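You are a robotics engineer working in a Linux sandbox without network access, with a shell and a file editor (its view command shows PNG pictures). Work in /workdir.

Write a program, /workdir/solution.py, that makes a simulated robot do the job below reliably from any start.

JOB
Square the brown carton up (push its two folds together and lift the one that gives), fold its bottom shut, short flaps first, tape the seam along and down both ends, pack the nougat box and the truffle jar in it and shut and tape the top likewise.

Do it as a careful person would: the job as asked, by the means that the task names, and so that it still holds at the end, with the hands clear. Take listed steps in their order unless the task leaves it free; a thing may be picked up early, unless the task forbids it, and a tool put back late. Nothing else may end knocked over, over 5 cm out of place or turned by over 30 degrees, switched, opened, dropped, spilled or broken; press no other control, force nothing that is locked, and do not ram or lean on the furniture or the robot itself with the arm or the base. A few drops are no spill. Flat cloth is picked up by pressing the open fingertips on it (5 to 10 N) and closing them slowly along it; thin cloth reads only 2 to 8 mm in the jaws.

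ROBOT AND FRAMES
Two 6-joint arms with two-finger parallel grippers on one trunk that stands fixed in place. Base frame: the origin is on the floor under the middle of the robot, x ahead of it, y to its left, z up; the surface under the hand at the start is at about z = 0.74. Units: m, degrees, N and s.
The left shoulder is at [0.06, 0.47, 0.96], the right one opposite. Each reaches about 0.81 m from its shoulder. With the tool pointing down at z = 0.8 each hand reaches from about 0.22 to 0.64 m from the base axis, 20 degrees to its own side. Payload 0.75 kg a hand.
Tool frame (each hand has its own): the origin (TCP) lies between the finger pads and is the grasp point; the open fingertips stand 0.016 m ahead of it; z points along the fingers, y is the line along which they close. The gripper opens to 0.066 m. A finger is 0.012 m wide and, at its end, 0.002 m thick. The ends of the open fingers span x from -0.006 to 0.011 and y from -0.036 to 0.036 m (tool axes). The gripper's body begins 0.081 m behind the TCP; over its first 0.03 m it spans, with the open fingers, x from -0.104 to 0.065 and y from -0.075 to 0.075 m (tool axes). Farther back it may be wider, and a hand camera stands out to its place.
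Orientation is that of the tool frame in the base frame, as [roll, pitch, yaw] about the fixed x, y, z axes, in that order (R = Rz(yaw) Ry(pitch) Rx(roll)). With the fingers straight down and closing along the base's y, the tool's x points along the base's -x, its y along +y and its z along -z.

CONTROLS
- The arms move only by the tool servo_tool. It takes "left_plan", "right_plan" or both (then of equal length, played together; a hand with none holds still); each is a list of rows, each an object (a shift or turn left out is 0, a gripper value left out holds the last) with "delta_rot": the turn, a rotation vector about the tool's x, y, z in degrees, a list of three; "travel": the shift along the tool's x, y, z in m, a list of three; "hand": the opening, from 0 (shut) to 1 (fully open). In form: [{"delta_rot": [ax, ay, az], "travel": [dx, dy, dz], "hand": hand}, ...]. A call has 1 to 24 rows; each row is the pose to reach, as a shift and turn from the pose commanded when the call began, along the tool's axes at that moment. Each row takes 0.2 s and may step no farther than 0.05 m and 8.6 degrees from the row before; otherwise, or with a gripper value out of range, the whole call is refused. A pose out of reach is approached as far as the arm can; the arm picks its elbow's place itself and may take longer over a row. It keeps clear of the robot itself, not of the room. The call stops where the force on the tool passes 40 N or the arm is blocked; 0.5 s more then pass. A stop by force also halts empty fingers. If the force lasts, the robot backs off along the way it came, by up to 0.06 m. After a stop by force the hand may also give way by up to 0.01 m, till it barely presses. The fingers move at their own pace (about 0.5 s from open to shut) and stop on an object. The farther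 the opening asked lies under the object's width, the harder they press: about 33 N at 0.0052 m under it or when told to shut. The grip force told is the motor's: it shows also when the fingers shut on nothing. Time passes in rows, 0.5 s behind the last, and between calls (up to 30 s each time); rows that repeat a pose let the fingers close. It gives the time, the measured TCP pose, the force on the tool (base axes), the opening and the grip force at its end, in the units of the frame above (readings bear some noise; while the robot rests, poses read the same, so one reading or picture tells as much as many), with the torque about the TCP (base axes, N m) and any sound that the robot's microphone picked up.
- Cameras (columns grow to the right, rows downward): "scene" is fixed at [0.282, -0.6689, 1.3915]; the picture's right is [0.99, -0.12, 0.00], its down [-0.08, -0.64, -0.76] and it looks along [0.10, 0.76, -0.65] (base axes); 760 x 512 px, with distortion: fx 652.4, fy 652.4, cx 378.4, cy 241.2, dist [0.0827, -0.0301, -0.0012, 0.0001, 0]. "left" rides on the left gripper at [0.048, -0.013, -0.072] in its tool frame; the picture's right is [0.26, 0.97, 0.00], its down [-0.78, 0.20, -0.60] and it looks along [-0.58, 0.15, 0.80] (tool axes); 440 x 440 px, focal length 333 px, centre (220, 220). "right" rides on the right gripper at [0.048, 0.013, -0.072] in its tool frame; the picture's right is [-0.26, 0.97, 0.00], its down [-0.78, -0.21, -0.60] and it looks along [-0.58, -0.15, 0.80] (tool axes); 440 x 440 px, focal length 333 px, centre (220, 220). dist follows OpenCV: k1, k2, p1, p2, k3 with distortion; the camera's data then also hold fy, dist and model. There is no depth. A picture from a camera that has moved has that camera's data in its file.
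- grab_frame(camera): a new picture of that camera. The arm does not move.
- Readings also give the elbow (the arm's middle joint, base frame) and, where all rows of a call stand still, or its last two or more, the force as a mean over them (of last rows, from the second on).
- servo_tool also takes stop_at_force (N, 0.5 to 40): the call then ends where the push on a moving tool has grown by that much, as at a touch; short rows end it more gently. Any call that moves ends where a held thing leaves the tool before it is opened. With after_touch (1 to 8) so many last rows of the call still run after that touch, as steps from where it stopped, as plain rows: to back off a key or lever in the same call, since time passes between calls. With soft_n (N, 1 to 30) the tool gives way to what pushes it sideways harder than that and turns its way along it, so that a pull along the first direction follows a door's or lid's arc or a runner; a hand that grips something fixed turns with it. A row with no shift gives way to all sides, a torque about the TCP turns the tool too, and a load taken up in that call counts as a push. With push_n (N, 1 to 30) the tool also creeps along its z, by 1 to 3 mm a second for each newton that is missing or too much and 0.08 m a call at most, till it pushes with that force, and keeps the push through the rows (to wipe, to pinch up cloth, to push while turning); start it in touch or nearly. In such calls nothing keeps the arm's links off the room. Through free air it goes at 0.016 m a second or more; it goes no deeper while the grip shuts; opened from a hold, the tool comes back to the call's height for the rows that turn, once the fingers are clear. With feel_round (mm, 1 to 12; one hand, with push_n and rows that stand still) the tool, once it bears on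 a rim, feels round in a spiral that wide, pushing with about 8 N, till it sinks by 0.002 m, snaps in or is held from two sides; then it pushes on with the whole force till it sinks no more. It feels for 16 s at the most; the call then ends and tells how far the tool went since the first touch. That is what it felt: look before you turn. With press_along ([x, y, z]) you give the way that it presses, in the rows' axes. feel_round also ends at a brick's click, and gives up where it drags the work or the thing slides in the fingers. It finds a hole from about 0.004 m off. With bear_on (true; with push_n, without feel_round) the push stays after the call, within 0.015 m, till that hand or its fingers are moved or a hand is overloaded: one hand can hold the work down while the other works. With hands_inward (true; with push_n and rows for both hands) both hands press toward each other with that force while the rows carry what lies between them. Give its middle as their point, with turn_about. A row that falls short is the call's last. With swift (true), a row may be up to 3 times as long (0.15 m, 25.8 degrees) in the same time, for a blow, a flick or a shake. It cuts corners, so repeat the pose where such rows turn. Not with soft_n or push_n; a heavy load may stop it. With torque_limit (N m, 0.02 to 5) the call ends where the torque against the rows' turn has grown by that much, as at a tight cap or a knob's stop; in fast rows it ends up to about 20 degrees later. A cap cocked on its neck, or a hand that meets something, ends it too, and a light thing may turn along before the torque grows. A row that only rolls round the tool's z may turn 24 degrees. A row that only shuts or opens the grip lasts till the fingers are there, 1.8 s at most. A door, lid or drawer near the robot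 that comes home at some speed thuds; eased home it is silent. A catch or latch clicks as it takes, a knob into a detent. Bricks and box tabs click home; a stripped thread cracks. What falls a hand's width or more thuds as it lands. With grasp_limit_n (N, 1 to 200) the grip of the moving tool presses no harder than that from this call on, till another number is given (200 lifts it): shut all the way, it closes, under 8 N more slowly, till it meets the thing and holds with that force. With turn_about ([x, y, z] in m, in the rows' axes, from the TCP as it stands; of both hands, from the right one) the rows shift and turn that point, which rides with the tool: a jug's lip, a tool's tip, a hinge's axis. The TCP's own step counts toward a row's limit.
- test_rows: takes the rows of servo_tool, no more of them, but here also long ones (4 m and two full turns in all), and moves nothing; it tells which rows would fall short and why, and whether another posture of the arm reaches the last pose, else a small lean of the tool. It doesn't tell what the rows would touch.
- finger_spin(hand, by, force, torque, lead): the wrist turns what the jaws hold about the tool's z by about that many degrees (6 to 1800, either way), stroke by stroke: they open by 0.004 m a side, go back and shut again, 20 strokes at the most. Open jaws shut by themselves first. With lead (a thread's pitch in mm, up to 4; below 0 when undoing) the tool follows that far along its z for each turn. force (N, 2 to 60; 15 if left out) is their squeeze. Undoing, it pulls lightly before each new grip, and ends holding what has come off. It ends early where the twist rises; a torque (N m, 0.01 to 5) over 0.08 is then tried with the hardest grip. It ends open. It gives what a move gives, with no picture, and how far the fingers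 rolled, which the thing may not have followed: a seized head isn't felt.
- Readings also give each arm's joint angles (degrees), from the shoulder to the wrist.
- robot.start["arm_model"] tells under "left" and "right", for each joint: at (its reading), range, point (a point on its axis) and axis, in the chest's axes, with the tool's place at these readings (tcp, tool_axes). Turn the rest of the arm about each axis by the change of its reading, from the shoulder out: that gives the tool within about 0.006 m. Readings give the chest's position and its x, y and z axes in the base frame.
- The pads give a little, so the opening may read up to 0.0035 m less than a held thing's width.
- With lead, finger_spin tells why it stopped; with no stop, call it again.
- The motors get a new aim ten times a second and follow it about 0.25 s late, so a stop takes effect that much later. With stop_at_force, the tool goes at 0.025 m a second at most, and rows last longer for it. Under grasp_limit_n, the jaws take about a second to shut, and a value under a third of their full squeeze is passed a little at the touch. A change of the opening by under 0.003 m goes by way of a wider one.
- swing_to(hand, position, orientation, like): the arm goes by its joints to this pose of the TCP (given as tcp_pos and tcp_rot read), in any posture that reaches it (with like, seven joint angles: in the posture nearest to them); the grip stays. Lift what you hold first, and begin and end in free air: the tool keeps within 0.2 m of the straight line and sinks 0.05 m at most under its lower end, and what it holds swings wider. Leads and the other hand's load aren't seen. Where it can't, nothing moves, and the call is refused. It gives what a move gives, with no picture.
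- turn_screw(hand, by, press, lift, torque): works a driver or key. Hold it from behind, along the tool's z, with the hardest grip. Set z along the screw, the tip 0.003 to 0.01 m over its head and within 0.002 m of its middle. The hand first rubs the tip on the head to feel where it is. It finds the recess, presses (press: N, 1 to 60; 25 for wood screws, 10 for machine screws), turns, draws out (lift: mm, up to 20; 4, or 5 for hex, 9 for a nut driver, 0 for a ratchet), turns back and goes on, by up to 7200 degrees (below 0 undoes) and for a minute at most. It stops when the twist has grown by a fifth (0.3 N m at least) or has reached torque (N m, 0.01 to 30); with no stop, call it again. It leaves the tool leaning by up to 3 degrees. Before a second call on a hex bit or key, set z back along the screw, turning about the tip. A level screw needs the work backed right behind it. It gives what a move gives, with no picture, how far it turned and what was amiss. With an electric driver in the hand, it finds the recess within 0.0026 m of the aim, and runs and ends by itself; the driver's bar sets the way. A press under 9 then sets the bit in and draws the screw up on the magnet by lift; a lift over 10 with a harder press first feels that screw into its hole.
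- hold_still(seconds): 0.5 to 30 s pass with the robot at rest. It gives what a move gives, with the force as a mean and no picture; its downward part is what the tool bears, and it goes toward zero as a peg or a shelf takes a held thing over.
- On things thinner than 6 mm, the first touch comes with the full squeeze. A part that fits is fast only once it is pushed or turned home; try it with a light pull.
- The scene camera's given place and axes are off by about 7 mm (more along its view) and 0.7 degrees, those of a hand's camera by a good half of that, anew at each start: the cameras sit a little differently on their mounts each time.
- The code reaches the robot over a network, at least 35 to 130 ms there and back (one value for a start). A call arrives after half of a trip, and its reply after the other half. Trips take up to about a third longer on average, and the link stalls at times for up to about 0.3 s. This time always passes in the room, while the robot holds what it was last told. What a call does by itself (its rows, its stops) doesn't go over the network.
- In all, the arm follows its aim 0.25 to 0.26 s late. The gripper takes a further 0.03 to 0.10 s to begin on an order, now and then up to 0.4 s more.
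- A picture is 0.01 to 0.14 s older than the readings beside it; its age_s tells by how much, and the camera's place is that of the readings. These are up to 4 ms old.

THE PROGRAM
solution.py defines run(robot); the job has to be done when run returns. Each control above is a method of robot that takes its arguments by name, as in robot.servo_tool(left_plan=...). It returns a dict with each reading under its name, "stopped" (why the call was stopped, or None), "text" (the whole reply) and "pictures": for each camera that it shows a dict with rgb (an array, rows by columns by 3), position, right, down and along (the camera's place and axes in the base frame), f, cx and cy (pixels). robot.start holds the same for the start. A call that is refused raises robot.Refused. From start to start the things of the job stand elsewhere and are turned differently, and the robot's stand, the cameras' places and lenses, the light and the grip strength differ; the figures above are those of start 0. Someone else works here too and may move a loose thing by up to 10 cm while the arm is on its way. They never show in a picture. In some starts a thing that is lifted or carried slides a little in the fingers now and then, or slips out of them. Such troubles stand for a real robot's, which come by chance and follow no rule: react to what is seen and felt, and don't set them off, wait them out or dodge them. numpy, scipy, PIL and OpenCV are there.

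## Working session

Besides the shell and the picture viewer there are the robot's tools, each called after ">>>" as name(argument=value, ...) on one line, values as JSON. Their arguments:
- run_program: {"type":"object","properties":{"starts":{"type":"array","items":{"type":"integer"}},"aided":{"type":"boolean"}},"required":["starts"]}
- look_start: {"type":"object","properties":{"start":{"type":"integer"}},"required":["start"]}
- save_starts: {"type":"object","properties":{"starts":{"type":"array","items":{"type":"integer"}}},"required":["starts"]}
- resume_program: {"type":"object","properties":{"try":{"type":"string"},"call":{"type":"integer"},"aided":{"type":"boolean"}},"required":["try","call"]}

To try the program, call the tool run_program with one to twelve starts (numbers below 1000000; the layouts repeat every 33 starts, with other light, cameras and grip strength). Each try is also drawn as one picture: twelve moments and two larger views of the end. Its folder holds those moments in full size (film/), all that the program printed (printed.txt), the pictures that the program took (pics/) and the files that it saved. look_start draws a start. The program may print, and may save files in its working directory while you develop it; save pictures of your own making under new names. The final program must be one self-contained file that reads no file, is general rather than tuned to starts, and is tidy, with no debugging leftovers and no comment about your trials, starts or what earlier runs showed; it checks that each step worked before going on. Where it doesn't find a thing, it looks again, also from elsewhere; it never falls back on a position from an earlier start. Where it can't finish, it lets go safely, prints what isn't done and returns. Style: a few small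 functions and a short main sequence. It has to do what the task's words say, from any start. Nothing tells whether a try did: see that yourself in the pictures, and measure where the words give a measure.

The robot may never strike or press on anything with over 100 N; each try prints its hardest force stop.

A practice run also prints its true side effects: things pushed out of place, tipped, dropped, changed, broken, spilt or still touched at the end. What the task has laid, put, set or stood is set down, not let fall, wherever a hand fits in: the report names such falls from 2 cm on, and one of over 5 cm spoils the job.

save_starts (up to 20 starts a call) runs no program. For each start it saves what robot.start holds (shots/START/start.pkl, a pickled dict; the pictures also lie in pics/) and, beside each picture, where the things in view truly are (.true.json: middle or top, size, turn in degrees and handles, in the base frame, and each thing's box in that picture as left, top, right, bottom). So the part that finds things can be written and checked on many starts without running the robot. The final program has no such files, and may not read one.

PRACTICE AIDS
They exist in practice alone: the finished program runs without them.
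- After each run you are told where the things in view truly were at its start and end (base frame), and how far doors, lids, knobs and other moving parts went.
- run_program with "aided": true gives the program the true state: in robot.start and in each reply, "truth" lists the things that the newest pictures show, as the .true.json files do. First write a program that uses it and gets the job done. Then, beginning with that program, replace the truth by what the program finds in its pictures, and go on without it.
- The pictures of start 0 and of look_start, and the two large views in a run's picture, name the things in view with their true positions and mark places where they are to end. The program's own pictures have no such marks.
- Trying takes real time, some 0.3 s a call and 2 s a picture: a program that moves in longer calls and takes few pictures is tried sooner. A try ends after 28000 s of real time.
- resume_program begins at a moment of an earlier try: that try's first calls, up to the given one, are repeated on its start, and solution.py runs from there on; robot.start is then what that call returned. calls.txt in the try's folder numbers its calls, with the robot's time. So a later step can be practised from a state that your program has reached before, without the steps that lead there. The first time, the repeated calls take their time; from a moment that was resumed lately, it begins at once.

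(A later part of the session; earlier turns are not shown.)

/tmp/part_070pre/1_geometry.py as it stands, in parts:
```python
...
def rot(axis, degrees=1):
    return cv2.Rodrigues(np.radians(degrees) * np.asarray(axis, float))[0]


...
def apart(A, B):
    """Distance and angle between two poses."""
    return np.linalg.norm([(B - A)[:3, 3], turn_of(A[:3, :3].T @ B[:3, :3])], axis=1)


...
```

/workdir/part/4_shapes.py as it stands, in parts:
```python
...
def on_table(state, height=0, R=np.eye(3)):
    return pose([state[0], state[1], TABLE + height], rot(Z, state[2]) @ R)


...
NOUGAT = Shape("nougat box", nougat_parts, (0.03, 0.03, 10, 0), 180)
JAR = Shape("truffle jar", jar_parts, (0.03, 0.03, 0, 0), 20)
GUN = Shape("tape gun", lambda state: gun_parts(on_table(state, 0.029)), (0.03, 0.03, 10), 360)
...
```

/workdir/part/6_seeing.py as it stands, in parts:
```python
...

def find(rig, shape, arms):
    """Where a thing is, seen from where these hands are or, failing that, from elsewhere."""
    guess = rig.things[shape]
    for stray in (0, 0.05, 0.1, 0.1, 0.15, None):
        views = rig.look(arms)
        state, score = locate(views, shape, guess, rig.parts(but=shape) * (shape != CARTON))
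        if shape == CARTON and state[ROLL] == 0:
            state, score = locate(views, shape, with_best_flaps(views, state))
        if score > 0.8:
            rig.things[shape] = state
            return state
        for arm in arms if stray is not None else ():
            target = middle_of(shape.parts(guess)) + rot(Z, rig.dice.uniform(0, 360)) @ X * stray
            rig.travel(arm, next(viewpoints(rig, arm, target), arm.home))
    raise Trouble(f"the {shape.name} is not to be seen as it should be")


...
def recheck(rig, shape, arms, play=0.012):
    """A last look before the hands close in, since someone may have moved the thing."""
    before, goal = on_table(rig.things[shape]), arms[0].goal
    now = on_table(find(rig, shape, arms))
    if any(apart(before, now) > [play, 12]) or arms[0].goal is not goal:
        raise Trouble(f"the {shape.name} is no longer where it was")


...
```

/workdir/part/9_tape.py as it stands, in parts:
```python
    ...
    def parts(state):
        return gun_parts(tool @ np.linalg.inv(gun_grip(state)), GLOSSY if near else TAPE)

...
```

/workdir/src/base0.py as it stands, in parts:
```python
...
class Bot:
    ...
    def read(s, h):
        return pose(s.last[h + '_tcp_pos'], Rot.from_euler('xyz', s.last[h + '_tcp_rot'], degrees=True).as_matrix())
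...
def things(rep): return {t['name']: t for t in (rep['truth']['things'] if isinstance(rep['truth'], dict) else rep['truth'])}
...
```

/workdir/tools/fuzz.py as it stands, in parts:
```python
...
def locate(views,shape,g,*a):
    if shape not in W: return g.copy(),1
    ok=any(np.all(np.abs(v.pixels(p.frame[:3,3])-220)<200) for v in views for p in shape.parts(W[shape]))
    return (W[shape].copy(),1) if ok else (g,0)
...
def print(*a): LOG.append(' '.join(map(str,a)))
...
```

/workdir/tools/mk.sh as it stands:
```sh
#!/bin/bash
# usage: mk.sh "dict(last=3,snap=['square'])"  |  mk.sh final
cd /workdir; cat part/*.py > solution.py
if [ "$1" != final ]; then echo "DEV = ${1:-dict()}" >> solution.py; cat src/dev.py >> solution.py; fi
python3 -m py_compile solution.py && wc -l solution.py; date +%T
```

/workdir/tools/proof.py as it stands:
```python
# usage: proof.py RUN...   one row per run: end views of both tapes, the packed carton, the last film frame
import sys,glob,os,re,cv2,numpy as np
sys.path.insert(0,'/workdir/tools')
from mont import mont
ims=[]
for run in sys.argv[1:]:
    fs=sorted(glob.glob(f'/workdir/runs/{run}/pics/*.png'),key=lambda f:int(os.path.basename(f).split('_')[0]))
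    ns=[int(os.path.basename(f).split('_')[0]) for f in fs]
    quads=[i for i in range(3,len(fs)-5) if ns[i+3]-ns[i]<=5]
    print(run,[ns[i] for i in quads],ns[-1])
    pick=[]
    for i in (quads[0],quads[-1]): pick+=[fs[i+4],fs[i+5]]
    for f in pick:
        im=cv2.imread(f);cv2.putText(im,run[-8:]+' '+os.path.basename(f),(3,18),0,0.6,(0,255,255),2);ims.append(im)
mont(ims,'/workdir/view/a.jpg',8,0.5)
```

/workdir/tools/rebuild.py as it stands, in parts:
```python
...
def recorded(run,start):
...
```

View /workdir/view/a.jpg

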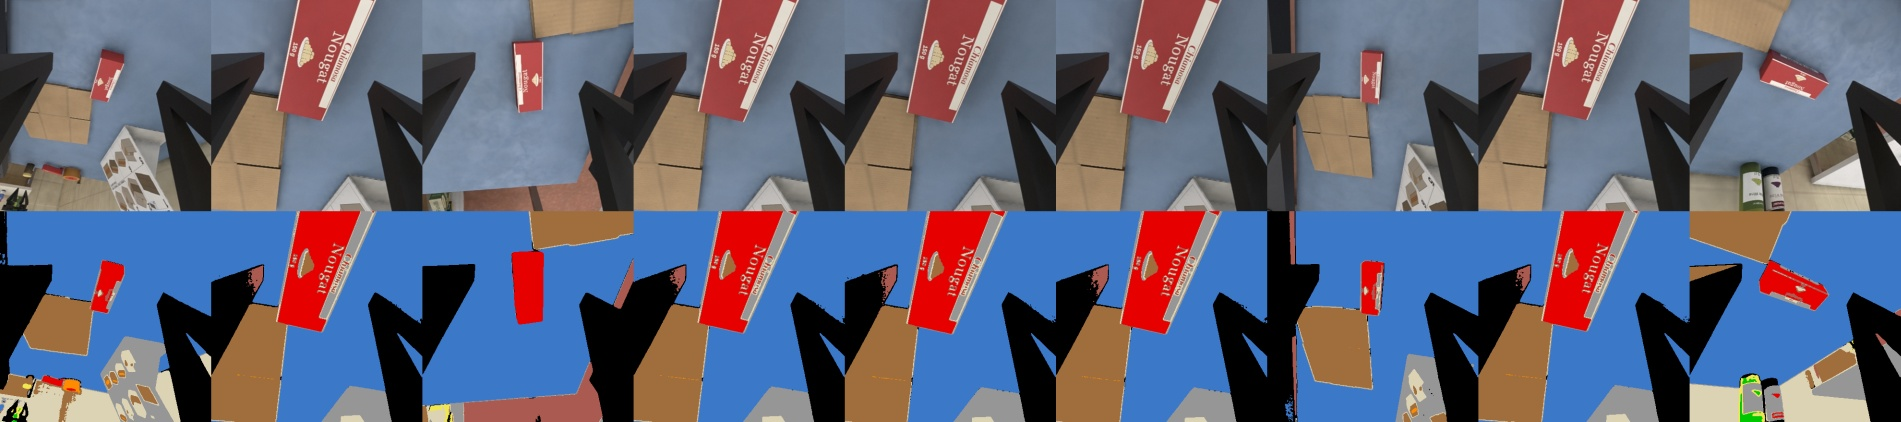

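```bash
cd /workdir && python3 - <<'E'
p='part/6_seeing.py';s=open(p).read()
s=s.replace('def find(rig, shape, arms):','def find(rig, shape, arms, enough=0.8):').replace('''        if score > 0.8:
            rig.things[shape] = state''','''        if score > enough:
            rig.things[shape] = state''').replace('now = on_table(find(rig, shape, arms))','now = on_table(find(rig, shape, arms, enough=0.65))')
open(p,'w').write(s)
E
grep -n "recheck\|find(" part/*.py; tools/mk.sh final
cat > /tmp/t135b.py <<'E'
import sys;sys.argv=sys.argv[:1]
exec(open('/workdir/tools/rebuild.py').read())
rig,view=recorded('079_start135',135)
rng=np.random.default_rng(0)
for shape,n in ((NOUGAT,190),(JAR,169),(GUN,147)):
    v=view(n);true,sc=locate([v],shape,rig.things[shape],rig.parts(but=shape));print(shape.name,true.round(3),round(sc,2));bad=0
    for k in range(30):
        g=true.copy();g[:2]+=(rot(Z,rng.uniform(0,360))@X)[:2]*rng.uniform(.016,.08);g[2]+=rng.uniform(-15,15)*(shape!=JAR)
        s,sc=locate([v],shape,g,rig.parts(but=shape))
        if sc>.65 and not any(apart(on_table(g),on_table(s))>[.012,12]): bad+=1;print('  passes',(g-true).round(3),(s-true).round(3),round(sc,2))
    print(' missed',bad)
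E
OMP_NUM_THREADS=1 python3 /tmp/t135b.py; python3 tools/proof.py $(cd runs; ls -d 079_* | grep -v 135)
```

```text
part/6_seeing.py:25:def find(rig, shape, arms, enough=0.8):
part/6_seeing.py:51:    return find(rig, shape, arms)
part/6_seeing.py:54:def recheck(rig, shape, arms, play=0.012):
part/6_seeing.py:57:    now = on_table(find(rig, shape, arms, enough=0.65))
part/7_items.py:27:    recheck(rig, shape, [arm])
part/7_items.py:96:        find(rig, shape, [arm])
part/7_items.py:108:        find(rig, TIPPED_GUN, [arm])
part/8_carton.py:23:    recheck(rig, FLAT, rig.arms, 0.007)
1565 solution.py
02:41:10
nougat box [  0.397   0.365 -78.578   0.   ] 0.78
 missed 0
truffle jar [ 0.406 -0.203  0.     0.   ] 0.98
 missed 0
tape gun [ 0.639 -0.388  0.09 ] 0.97
 missed 0
079_start134 [461, 741] 775
079_start136 [435, 744] 777
079_start137 [439, 748] 781
079_start138 [436, 714] 747
079_start139 [437, 713] 748
079_start140 [438, 716] 749
079_start141 [484, 761] 796
079_start142 [444, 722] 759
079_start143 [422, 701] 738
079_start144 [439, 719] 754
079_start145 [441, 718] 754
```

View /workdir/view/a.jpg

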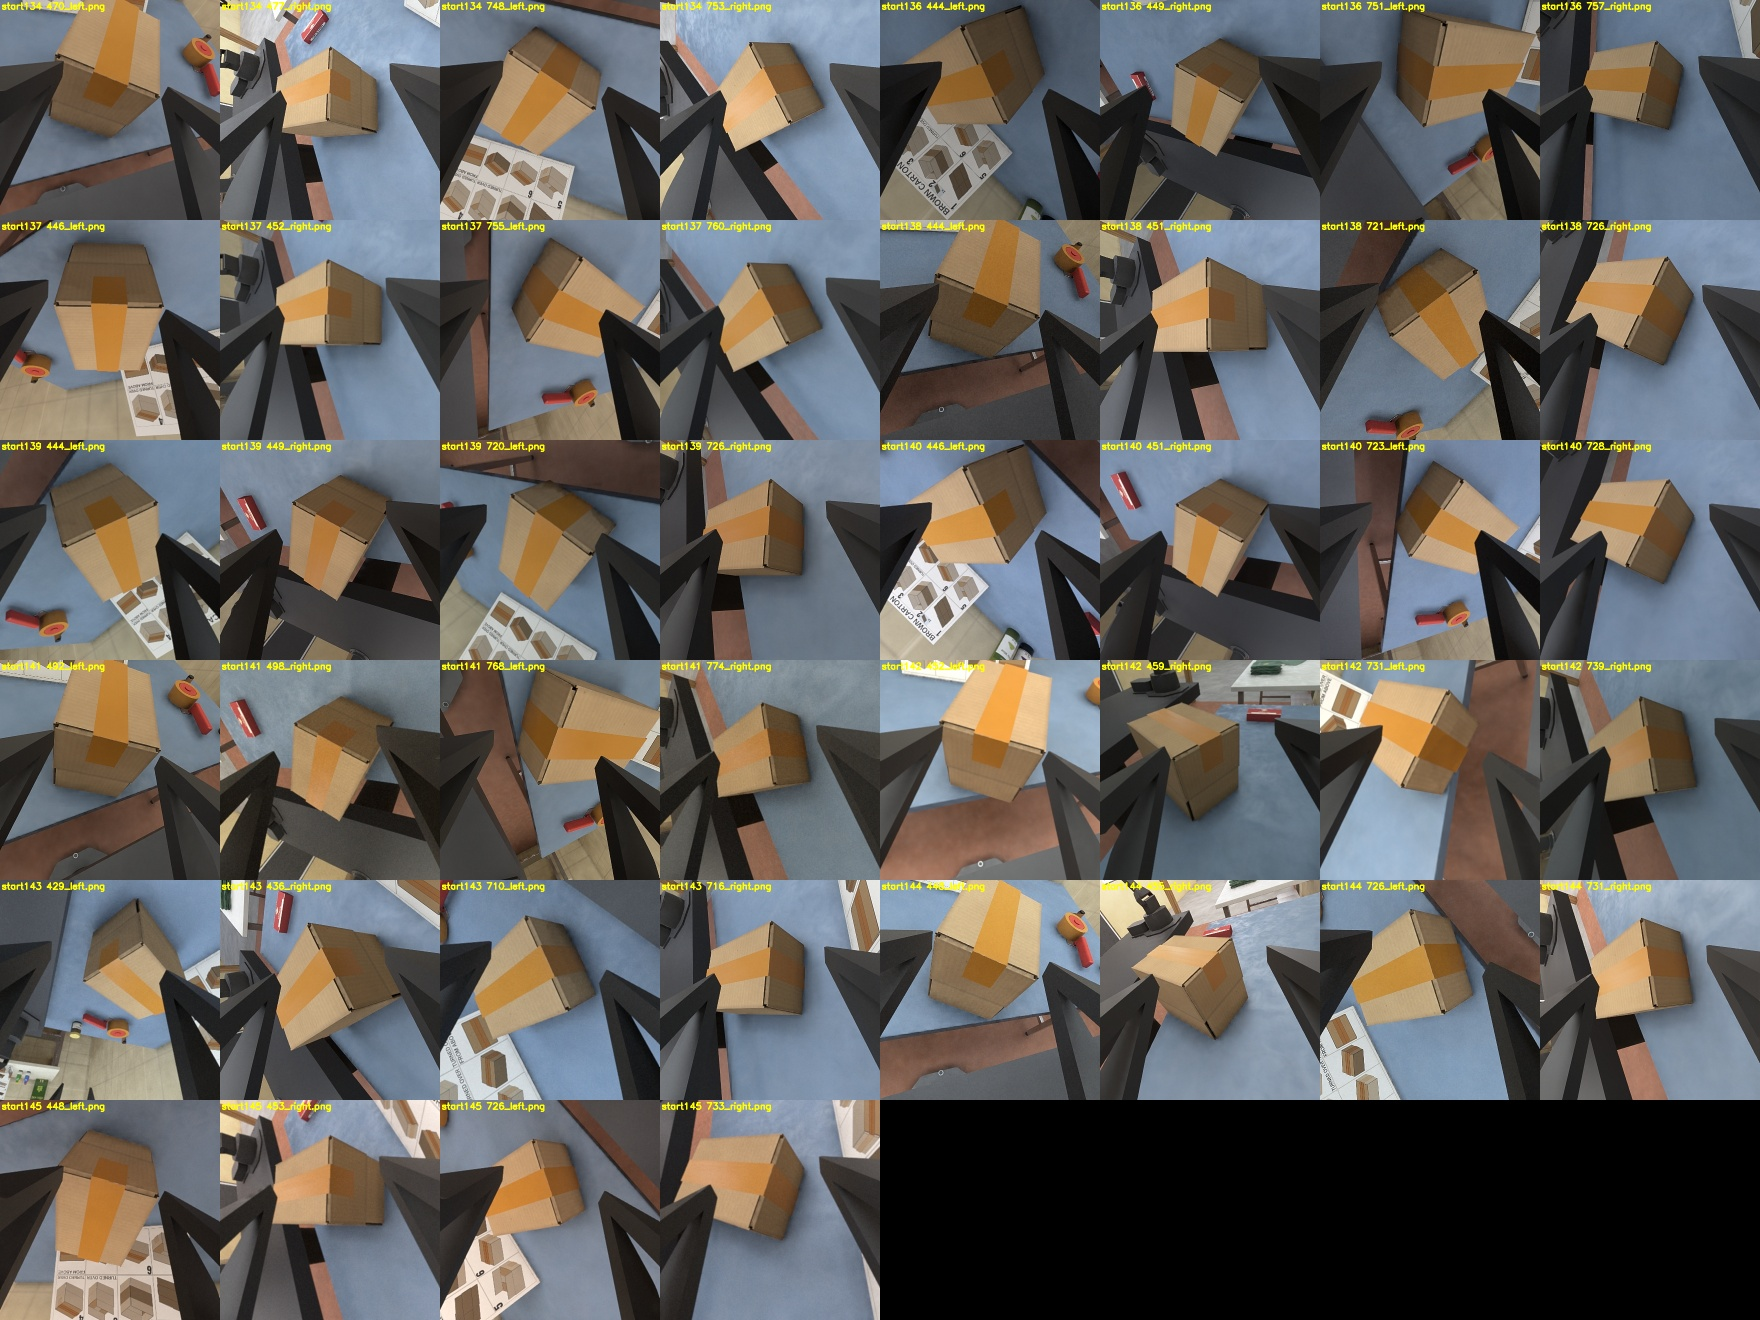

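```bash
cd /workdir && cat part/8_carton.py part/9z_main.py
```

```text
# ---------------------------------------------------------------- squaring the carton up

def at_edge(arm, state, across, tilt, forward=0):
    """The shut fingertips against a fold of the flat carton or, across, against its flaps.

    Gives the tool's pose and the direction away from the carton.
    """
    out = on_table(state)[:3, int(across)]
    out = out * arm.side * np.sign(out[1])
    along = arm.side * np.cross(Z, out)
    edge = on_table(state)[:3, 3] + (0.1225 if across else 0.171) * out
    R = rot(Y, forward) @ rot(along, arm.side * tilt) @ lean(along, 0)
    return placing(FINGERTIP, edge, R), out


def flank(rig, edges):
    """Set the fingertips down beside two edges; gives how high each hand feels the table to be."""
    beside = {arm: moved(T, 0.015 * out) for arm, (T, out) in edges.items()}
    for arm, T in beside.items():
        rig.travel(arm, moved(T, 0.06 * Z))
    recheck(rig, FLAT, rig.arms, 0.007)
    rig.grip(rig.arms, 0)
    rig.move({arm: [moved(T, 0.008 * Z), (T, -5 * Z)] for arm, T in beside.items()}, 0.04)
    return {arm: at(arm.tool(), FINGERTIP)[2] - TABLE for arm in rig.arms}


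def slide_flat(rig, stages):
    """Slide the flat carton between both hands through these states."""
    across, edges, slides, exits = abs(sin(stages[:, 2].mean())) < 0.7, {}, {}, {}
    for arm in rig.arms:
        options = [[at_edge(arm, stage, across, *angles) for stage in stages]
                   for angles in product((10, 20, 30, 0), (0, -12, 20, 35))]
        edges[arm] = rig.choose((arm, [T for T, _ in way], way) for way in options)[2]
    felt = flank(rig, {arm: way[0] for arm, way in edges.items()})
    for arm, way in edges.items():
        raised = (felt[arm] + 0.002) * Z
        slides[arm] = [moved(arm.goal, raised)] + [(moved(T, raised), -4 * out) for T, out in way]
        last, out = moved(way[-1][0], raised), way[-1][1]
        exits[arm] = [last] + [moved(last, 0.015 * out + rise * Z) for rise in (0.002, 0.08)]
    rig.move(slides, 0.05)
    rig.things[FLAT] = stages[-1]
    rig.move(exits)


def line_up(rig):
    """Bring the flat carton to the work place, its giving fold to the right."""
    for _ in range(6):
        state = watch(rig, FLAT, rig.arms)
        miss = np.r_[rig.site - state[:2], np.clip(wrap(-90 - state[2]), -50, 50), 0, 0, 0]
        if np.linalg.norm(miss[:2]) < 0.025 and abs(miss[2]) < 5:
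            return
        slide_flat(rig, np.linspace(state, state + miss, 9))
    raise Trouble("the flat carton does not come to the work place")


def fold_ways(rig, felt, wall, floor, force):
    """Waypoints at the two folds, with the right wall and the lower one raised by these angles."""
    tilt = np.interp(wall + floor, [18, 70, 100, 130], [30, 48, 48, 65])
    (left, out), (right, _) = [at_edge(arm, rig.things[FLAT], False, tilt) for arm in rig.arms]
    slide = -0.3 * WIDTH * max(0, cos(18) - cos(wall)) * out
    left = moved(left, slide + LENGTH * ((cos(floor) - 1) * out + sin(floor) * Z))
    right = moved(right, slide + WIDTH * ((1 - cos(wall)) * out + sin(wall) * Z))
    push = force * unit(right[:3, 3] - left[:3, 3])
    return {rig.left: (moved(left, (felt[rig.left] + 0.0018) * Z), push),
            rig.right: (moved(right, (felt[rig.right] + 0.0076) * Z), -push)}


def check_carton(rig, state):
    """See that the carton has come to this state; if not, go by what was known before."""
    known = dict(rig.things)
    rig.things.pop(FLAT, None)
    rig.things[CARTON] = state
    try:
        if abs(watch(rig, CARTON, rig.arms)[CORNER] - 90) > 25:
            raise Trouble("the carton is not square")
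    except Trouble:
        rig.things = known
        raise


def square(rig):
    """Push the folds together, lift the one that gives, and bend past square so that it stays."""
    line_up(rig)
    edges = {arm: at_edge(arm, rig.things[FLAT], False, 30) for arm in rig.arms}
    ways, out = partial(fold_ways, rig, flank(rig, edges)), edges[rig.left][1]
    rig.move({arm: [moved(T, 0.01 * arm.side * out)] for arm, (T, _) in ways(0, 0, 0).items()})
    rig.sweep(ways, (0, 0, 0), (0, 0, 12), (20, 0, 12), (40, 0, 5), speed=0.04)
    wanted = apart(rig.left.goal, rig.right.goal)[0]
    if abs(apart(rig.left.tool(), rig.right.tool())[0] - wanted) > 0.011:
        rig.sweep(ways, (40, 0, 5), (0, 0, 8), (0, 0, 0))
        raise Trouble("the fold does not give")
    rig.sweep(ways, (40, 0, 5), (100, 0, 3), speed=0.04)
    rig.sweep(ways, (100, 0, 3), (93, 10, 2), (90, 48, 2))
    rig.wait(8)
    rig.sweep(ways, (90, 48, 2), (90, 30, 1), (92, 0, 0))
    rig.move({arm: [moved(arm.goal, 0.04 * arm.side * out + 0.004 * Z)] for arm in rig.arms}, 0.03)
    rig.move({arm: [moved(arm.goal, 0.04 * arm.side * out + 0.08 * Z)] for arm in rig.arms})
    check_carton(rig, np.r_[rig.things[FLAT][:3] + 0.02 * out, 90, 88, np.zeros(5)])


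def lead(rig, heading_to):
    """Pinch a long flap and by it stand the carton upright on the work place."""
    state = watch(rig, CARTON, rig.arms)
    goal = np.r_[rig.site, state[2] + wrap(heading_to - state[2], 180), 0, state[CORNER:]]
    shares = np.linspace(0, 1, 13)
    stages = [moved(carton_pose(state + s * (goal - state)), 0.008 * sin(180 * s) * Z)
              for s in shares]

    def path(wall, end, tilt, roll, bend):
        crease = wall.middle + wall.height * Z
        pinch = pose(0.057 * Z + 0.02 * end, lean(end, tilt) @ rot(Z, roll))
        held = [T @ pose(crease, rot(wall.along, bend * (1 - s) ** 2)) @ pinch
                for s, T in zip(shares, stages)]
        first = pose(at(stages[0], crease + pinch[:3, 3]), held[0][:3, :3])
        return [moved(first, 0.04 * stages[0][:3, 2]), first, *held, moved(held[-1], 0.05 * Z)]

    arm, way = rig.choose(product(rig.arms, [path(*option) for option in product(
        walls(state[CORNER])[::2], (X, -X), (0, 20, 35), (0, 180), (0, state[ROLL] / 4))]))
    rig.travel(arm, moved(way[0], 0.06 * sin(state[ROLL]) * Z))
    glance(rig, [arm], 0.03)
    rig.grip([arm], 0.04)
    rig.move({arm: way[:3]}, 0.06)
    rig.grip([arm], 0)
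    rig.move({arm: way[3:-1]}, 0.08)
    rig.grip([arm], 0.04)
    rig.move({arm: way[-1:]})
    check_carton(rig, goal)
    if any(apart(on_table(rig.things[CARTON]), on_table(goal)) > [0.025, 10]):
        raise Trouble("the carton did not follow the hand")


def stand_up(rig):
    lead(rig, -90)


def turn_for_taping(rig):
    """Turn the seam so that the right arm can take the tape gun along all of it."""
    lead(rig, np.interp(rig.site[0], [0.36, 0.42], [-26, -32]))


def true_up(rig, state):
    """Hang a skewed carton from its short flaps, bend it the other way and set it down square."""
    goal = np.r_[rig.site, state[2] + wrap(-90 - state[2], 180), 0, 90, state[LOWER:]]

    def ways(share, rise, past):
        stage = state + share * (goal - state)
        T = moved(carton_pose(stage), (0.057 + rise) * Z)
        pair = walls(stage[CORNER] + past * np.sign(90 - state[CORNER]))[1::2]
        return {arm: T @ pose(wall.middle + wall.height * Z, lean(arm.side * wall.along, 0))
                for arm, wall in zip(rig.arms, pair[::1 if sin(goal[2]) > 0 else -1])}

    come_to(rig, {arm: (T, 0 * Z) for arm, T in ways(0, 0, 0).items()})
    rig.grip(rig.arms, 0)
    rig.sweep(ways, (0, 0, 0), (0, 0.008, 0), (1, 0.008, 0), (1, 0.008, 42))
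    rig.wait(6)
    rig.sweep(ways, (1, 0.008, 42), (1, 0.008, 0), (1, 0, 0))
    rig.grip(rig.arms, 0.04)
    rig.sweep(ways, (1, 0, 0), (1, 0.06, 0))
    check_carton(rig, goal)


def turn_over(rig):
    """Hold the taped carton between both hands by its long walls and turn it upside down."""
    state = watch(rig, CARTON, rig.arms)
    state[UPPER:] = 90

    def ways(share, rise, off, force):
        place = state[:2] + share * (rig.site - state[:2])
        turn = np.interp(share, [0, 0.3, 0.7, 1], [state[2], -15, -15, -25])
        T = moved(carton_pose(np.r_[place, turn, state[ROLL:]], -180 * share), rise * Z)
        result = {}
        for arm in rig.arms:
            out = arm.side * Y
            R = rot(out, -20) @ axes(-out, Z) @ rot(Y, -25 * T[2, 2])
            result[arm] = (T @ placing(FINGERTIP, (WIDTH / 2 + BOARD + off) * out, R),
                           T[:3, :3] @ out * -force)
        return result

    for arm, (T, _) in ways(0, 0.06, 0.04, 0).items():
        rig.travel(arm, T)
    glance(rig, rig.arms)
    rig.grip(rig.arms, 0.046)
    rig.sweep(ways, (0, 0.06, 0.04, 0), (0, 0, 0.02, 0), (0, 0, 0, 0), (0, 0, 0, 6),
              (0, 0.015, 0, 6))
    rig.sweep(ways, *[(share, 0.015, 0, 6) for share in np.linspace(0, 1, 4)], speed=0.1)
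    rig.sweep(ways, (1, 0.015, 0, 6), (1, 0, 0, 6), (1, 0, 0, 0), (1, 0, 0.03, 0),
              (1, 0.06, 0.05, 0))
    check_carton(rig, np.r_[rig.site, -25, 0, 90, 90, np.zeros(4)])


# ---------------------------------------------------------------- flaps

# A flap's place in the carton's state, the middle of its crease and its wall's outward normal.
Hinge = namedtuple("Hinge", "index middle out")


def hinges(rig, state, first):
    """For each hand one of the long flaps (first is 0) or of the short ones (first is 1)."""
    T = carton_pose(state)
    pair = [Hinge(UPPER + i, at(T, middle @ out * out + height * Z), T[:3, :3] @ out)
            for i, (middle, _, out, _, height) in enumerate(walls(state[CORNER]))][first::2]
    return dict(zip(rig.arms, sorted(pair, key=lambda hinge: -hinge.out[1])))


def flap_ways(flaps, turns, angle, radius, force, off=BOARD):
    """Waypoints with the fingertips on the flaps, so far from the crease and off their plane."""
    ways = {}
    for arm, hinge in flaps.items():
        normal = cos(angle) * hinge.out + sin(angle) * Z
        spot = hinge.middle + radius * (cos(angle) * Z - sin(angle) * hinge.out) + off * normal
        edge = -0.006 * np.clip(3 * np.sign(off) * normal @ turns[arm][:, 0], -1, 1)
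        ways[arm] = placing(FINGERTIP + edge * X, spot, turns[arm]), -force * normal
    return ways


def come_to(rig, ways):
    """Bring the hands down onto these waypoints from above."""
    for arm, (T, _) in ways.items():
        rig.travel(arm, moved(T, 0.03 * Z - 0.03 * T[:3, 2]))
    glance(rig, list(ways))
    rig.move({arm: [way] for arm, way in ways.items()})


def check_flaps(rig, flaps, least, most):
    rig.move({arm: [moved(arm.goal, 0.04 * Z - 0.04 * arm.goal[:3, 2])] for arm in rig.arms})
    state = watch(rig, CARTON, rig.arms)
    if not all(least < state[hinge.index] < most for hinge in flaps.values()):
        raise Trouble("a flap does not stay where it was folded")


def fold_short_flaps(rig):
    """Fold them in and well past shut, so that they spring back to about level."""
    if abs(watch(rig, CARTON, rig.arms)[CORNER] - 90) > 6 and not rig.things[CARTON][LOWER]:
        true_up(rig, rig.things[CARTON])
    state = rig.things[CARTON]
    flaps = hinges(rig, state, 1)
    turns = {arm: lean(hinge.out, 32) for arm, hinge in flaps.items()}
    far = flaps[rig.right].out
    if far[0] > 0.5:  # too far to lean outward: reach in from the side with shut fingers
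        turns[rig.right] = lean(np.cross(far, Z), 30) @ rot(X, -10)
        rig.grip([rig.right], 0)
    ways = partial(flap_ways, flaps, turns)
    come_to(rig, ways(0, 0.055, 0, 0.025))
    rig.sweep(ways, (0, 0.055, 0, 0.025), (0, 0.052, 0, BOARD))
    rig.sweep(ways, (0, 0.052, 0), (20, 0.052, 2), (50, 0.052, 3), (85, 0.052, 3), (115, 0.052, 3),
              (40, 0.052, 0), (50, 0.028, 0), (100, 0.028, 4), (138, 0.028, 7))
    rig.wait(6)
    rig.sweep(ways, (138, 0.028, 7), (100, 0.028, 2), (70, 0.028, 0))
    state[UPPER + 1::2] = 83
    check_flaps(rig, flaps, 55, 120)


def fold_long_flaps(rig):
    """Fold them shut and crease them; they spring back about half way."""
    state = watch(rig, CARTON, rig.arms)
    flaps = hinges(rig, state, 0)
    ways = partial(flap_ways, flaps, {arm: lean(hinge.out, 60) for arm, hinge in flaps.items()})
    start = state[UPPER::2].min() - 20
    under = ways(start, 0.055, 0)
    come_to(rig, {arm: (moved(T, 0.035 * flaps[arm].out), 0 * Z) for arm, (T, _) in under.items()})
    rig.move({arm: [way] for arm, way in under.items()})
    angles = [start] + [angle for angle in range(0, 91, 15) if angle > start]
    rig.sweep(ways, *[(angle, 0.055, np.clip(angle / 10, 0, 4)) for angle in angles])
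    rig.wait(4)
    rig.sweep(ways, (90, 0.055, 4), (70, 0.055, 0), (30, 0.055, 0))
    state[UPPER::2] = 48
    check_flaps(rig, flaps, 33, 100)


def spread_flaps(rig):
    """Bend the long flaps outward to let the hands in."""
    state = watch(rig, CARTON, rig.arms)
    flaps = hinges(rig, state, 0)
    turns = {arm: lean(hinge.out, 35) @ rot(Z, 180 * (arm is rig.left))
             for arm, hinge in flaps.items()}
    ways = partial(flap_ways, flaps, turns)
    come_to(rig, ways(0, 0.095, 0, -0.028))
    rig.sweep(ways, (0, 0.095, 0, -0.028), (0, 0.058, 0, -0.028), (-30, 0.055, -2, -BOARD),
              (-110, 0.055, -4, -BOARD))
    rig.wait(4)
    rig.sweep(ways, (-110, 0.055, -4, -BOARD), (-90, 0.055, 0, -BOARD), (-30, 0.055, 0, -BOARD))
    state[UPPER::2] = -62
    check_flaps(rig, flaps, -100, -45)


# ---------------------------------------------------------------- the job

TRIES = 6
STEPS = [("finding the things", survey),
         ("moving the tape gun aside", ready_gun),
         ("moving the truffle jar aside", partial(put_aside, shape=JAR)),
         ("moving the nougat box aside", partial(put_aside, shape=NOUGAT)),
         ("lining the flat carton up", line_up),
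         ("squaring the carton", square),
         ("standing the carton up", stand_up),
         ("folding the short bottom flaps", fold_short_flaps),
         ("turning the carton for taping", turn_for_taping),
         ("folding the long bottom flaps", fold_long_flaps),
         ("taping the bottom", tape),
         ("turning the carton over", turn_over),
         ("spreading the long flaps", spread_flaps),
         ("packing the nougat box", partial(pack, shape=NOUGAT)),
         ("packing the truffle jar", partial(pack, shape=JAR)),
         ("folding the short top flaps", fold_short_flaps),
         ("folding the long top flaps", fold_long_flaps),
         ("taping the top", tape),
         ("putting the tape gun back", tidy_up)]


def withdraw(rig, arm):
    """Let go of the work and draw the hand back from it, as far as its joints allow."""
    arm.contact = FINGERTIP
    if not arm.held:
        rig.grip([arm], min(OPEN, arm.gap + 0.012))
    way = between([arm.goal, moved(arm.goal, 0.03 * Z - 0.04 * arm.goal[:3, 2])])
    rig.move({arm: [T for T in way if arm.ease([T]) >= min(3, arm.ease(way[:1]))]}, 0.05)


def back_off(rig):
    """Take the hands off the work and put back what they hold."""
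    rig.relax()
    for arm in rig.arms:
        works(rig, "letting go", partial(withdraw, arm=arm))
    for arm in rig.arms:
        if arm.held and arm.held[0] == GUN:
            lay_gun_down(rig)
        elif arm.held:
            set_down(rig, arm, arm.held[1], on_table(arm.held[1]) @ arm.held[2])
        rig.travel(arm, arm.home)


def works(rig, name, step):
    try:
        step(rig)
    except (Trouble, rig.robot.Refused) as trouble:
        print(f"While {name}: {trouble}.")
        return False
    return True


def attempt(rig, name, step):
    for _ in range(TRIES):
        if works(rig, name, step):
            return True
        if not any(works(rig, "backing off", back_off) for _ in range(TRIES)):
            break
    return False


def run(robot):
    rig = Rig(robot)
    for i, (name, step) in enumerate(STEPS):
        if not attempt(rig, name, step):
            print("Not done:", ", ".join(name for name, _ in STEPS[i:]))
            break
```

```bash
cd /workdir && cat part/9_tape.py
```

```text
# ---------------------------------------------------------------- taping

ROLLER, TAIL = 0.012, 0.042  # the roller's radius; how far the tape goes down each end
END = LENGTH / 2 + BOARD + ROLLER  # from the carton's middle to the roller on an end wall
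SLANT = 35  # of the fingers on the handle; the gun's weight may pull it on to 53
HANDLE = np.array([-0.19, 0.034, 0, 0, SLANT, 0])


def gun_grip(state):
    """The tool's pose in the gun's frame: its place, and its turns about x, y and z."""
    return pose(state[:3], rot([state[3], 0, state[5]]) @ lean(X, -state[4]))


def grip_seen(rig, eye, expected=HANDLE):
    """How far the gun has slid and drooped in the right hand, seen by either hand's camera."""
    view, = rig.look([eye])
    tool, near = rig.right.tool(), eye is rig.right
    spread = np.array([0.01, 0.001 * near, 0.003, near, 4, near])

    def parts(state):
        return gun_parts(tool @ np.linalg.inv(gun_grip(state)), GLOSSY if near else TAPE)

    def merit(change):
        return agreement([view], parts(expected + change * spread)) - 0.01 * np.linalg.norm(change)

    change = max(product(range(-5, 1), [0], [0], [0], range(-1, 6), [0]), key=merit)
    state = fit([view], Shape("held gun", parts, spread, 0), expected + change * spread)
    if agreement([view], parts(state)) < 0.65:
        raise Trouble("the tape gun does not sit in the hand")
    carry(rig.right, GUN, rig.right.held[1], moved(gun_grip(state), 0.029 * Z))
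    return state


def take_gun(rig):
    arm, grip = rig.right, pose(GRIPS[GUN].point, lean(X, -SLANT))
    if any(apart(on_table(watch_gun(rig)), on_table(rig.gun_rest)) > [0.04, 10]):
        slide_gun(rig, rig.gun_rest)
    close_on(rig, arm, GUN, grip)
    lift(rig, arm, GUN, grip, 0.19)


def lay_gun_down(rig):
    """Set the drooping roller on the table, then lower the handle round it."""
    arm, place, foot = rig.right, rig.gun_rest, np.array([ROLLER, 0, -0.029])
    rig.travel(arm, on_table(place, 0.19) @ gun_grip(HANDLE))
    state = grip_seen(rig, arm)
    handle = state[:3] - foot
    path = [on_table(place, 0.029) @ pose(foot + rot(Y, droop) @ handle, lean(X, -SLANT))
            for droop in np.linspace(state[4] - SLANT, 0, 6)]
    rig.move({arm: [moved(path[0], 0.04 * Z), path[0]]}, 0.06)
    arm.weight = 0
    rig.move({arm: path[1:]}, 0.05)
    let_go(rig, arm, GUN, place, 0.1)


def pressing(top, out, aside, tilt, height, force):
    """A waypoint with the open fingertips over the carton's top, so far from its middle."""
    spot = aside * out + height * Z
    return top @ placing(FINGERTIP + 0.008 * X, spot, lean(out, tilt)), -force * Z


def hold_shut(rig, top):
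    """Press both long flaps down near one end, a finger on each."""
    arm = rig.left
    rig.grip([arm], OPEN)
    come_to(rig, {arm: pressing(top, -X, 0.05, 50, 0.06, 0)})
    for angle in range(50, 91, 10):
        arm.opening = WIDTH + BOARD - 0.108 * sin(angle)
        rig.move({arm: [pressing(top, -X, 0.05, 50, 0.054 * cos(angle), 0.3 * (angle - 40))]}, 0.04)
    rig.move({arm: [(arm.goal, -20 * Z)]})


def hold_aside(rig, top):
    """Leave the seam free and hold the carton down beside it."""
    arm = rig.left
    rig.move({arm: [arm.goal, pressing(top, -X, 0.05, 58, 0.05, 0)]})
    rig.grip([arm], OPEN)
    rig.travel(arm, pressing(top, Y, 0.08, 50, 0.07, 0)[0])
    stages = (0.02, 0), (0, 0), (0, 20)
    rig.move({arm: [pressing(top, Y, 0.058, 50, *stage) for stage in stages]}, 0.05)


def rolling(top, state, x, z, slope, push_x=0, push_z=0):
    """A waypoint with the roller in the plane of the seam; at the far end the gun may lean back."""
    aside = np.interp(x, [0.084, END], [0, max(0, state[4] - 50)])
    gun = top @ pose([x, 0, z], rot(X, aside) @ rot(Y, slope) @ rot(X, 90))
    return gun @ gun_grip(state), top[:3, :3] @ [push_x, 0, push_z]


def draw_tape(rig, top):
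    """Roll the tape up the far end, along the seam and down the near end, and cut it there."""
    arm, state = rig.right, grip_seen(rig, rig.right)

    def roll(*stages):
        rig.move({arm: [rolling(top, state, *stage) for stage in stages]}, 0.04)

    rig.travel(arm, rolling(top @ pose(-0.1 * Y), state, END + 0.03, 0.028, 85)[0])
    hold_shut(rig, top)
    roll((END + 0.017, 0.028, 84))
    state = grip_seen(rig, rig.left, state)
    arm.contact = np.linalg.inv(gun_grip(state))[:3, 3]
    rig.heard = ""
    for force in (7.5, 9, 11):
        if "rip" not in rig.heard:
            roll((END + 0.025, -TAIL, 92), (END + 0.003, -TAIL, 99), (END, -TAIL, 99, -force),
                 (END, -0.009, 99, -force), (END, -0.006, 98))
    roll((END + 0.003, 0.022, 88), (0.087, 0.022, 78), (0.084, ROLLER, 76, -1, -6),
         (0.03, ROLLER, 70, -1, -6))
    hold_aside(rig, top)
    roll((-0.04, ROLLER, 55, -1, -6), (-0.092, ROLLER, 40, -1, -6), (-0.102, 0.013, 38),
         (-END - 0.014, ROLLER, 35), (-END - 0.014, -0.017, 35), (-END, -0.017, 35, 6.5),
         (-END, -TAIL, 35, 6.5, -1), (-END, -TAIL, 46, 6), (-END, -TAIL, 56, 4),
         (-END - 0.03, -TAIL, 56))
    roll((-END - 0.03, 0.03, 60))
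    arm.contact = FINGERTIP
    rig.move({rig.left: [rig.left.goal, moved(rig.left.goal, 0.08 * Z + 0.04 * top[:3, 1])]})


def shows_tape(view, points, across):
    """At which of these points a strip is warmer in colour than the card on both sides of it."""
    rgb = cv2.blur(view.rgb, (5, 5))
    pixels = view.pixels(points + np.outer([-0.01, 0.01, -0.045, 0.045], across)[:, None])
    red, _, blue = np.moveaxis(cv2.remap(rgb, np.float32(pixels), None, cv2.INTER_LINEAR), 2, 0)
    warmth = np.log((red + 4) / (blue + 4))
    return warmth[:2].min(0) - warmth[2:].max(0) > 0.08


def is_taped(rig):
    """Look at the seam from above and at both ends."""
    state = watch(rig, CARTON, rig.arms)
    if state[UPPER::2].max() < 70:
        return False
    ends, across, views = hinges(rig, state, 1), on_table(state)[:3, 1], rig.look(rig.arms)
    for arm, (_, edge, out) in ends.items():
        poses = islice(viewpoints(rig, arm, edge, 0.22), 60)
        rig.travel(arm, max(poses, key=lambda T: unit((T @ arm.mount)[:3, 3] - edge) @ out))
        views += rig.look([arm])
        rig.travel(arm, arm.home)
        if not all(shows_tape(views[-1], edge - np.outer([0.008, 0.016, 0.024], Z), across)):
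            return False
    seam = np.linspace(*[hinge.middle + 0.005 * Z for hinge in ends.values()], 14)[1:-1]
    return np.any([shows_tape(view, seam, across) for view in views], axis=0).mean() > 0.8


def tape(rig):
    if is_taped(rig):
        return
    take_gun(rig)
    draw_tape(rig, carton_pose(rig.things[CARTON]) @ pose(0.052 * Z))
    rig.things[CARTON][UPPER:] = 90
    rig.travel(rig.left, rig.left.home)
    lay_gun_down(rig)
    if not is_taped(rig):
        raise Trouble("the tape does not run along the seam and down both ends")
```

```bash
cd /workdir && cp solution.py final_v5.py && diff final_v4.py final_v5.py
```

```text
711c711
< def find(rig, shape, arms):
---
> def find(rig, shape, arms, enough=0.8):
719c719
<         if score > 0.8:
---
>         if score > enough:
743c743
<     now = on_table(find(rig, shape, arms))
---
>     now = on_table(find(rig, shape, arms, enough=0.65))
```

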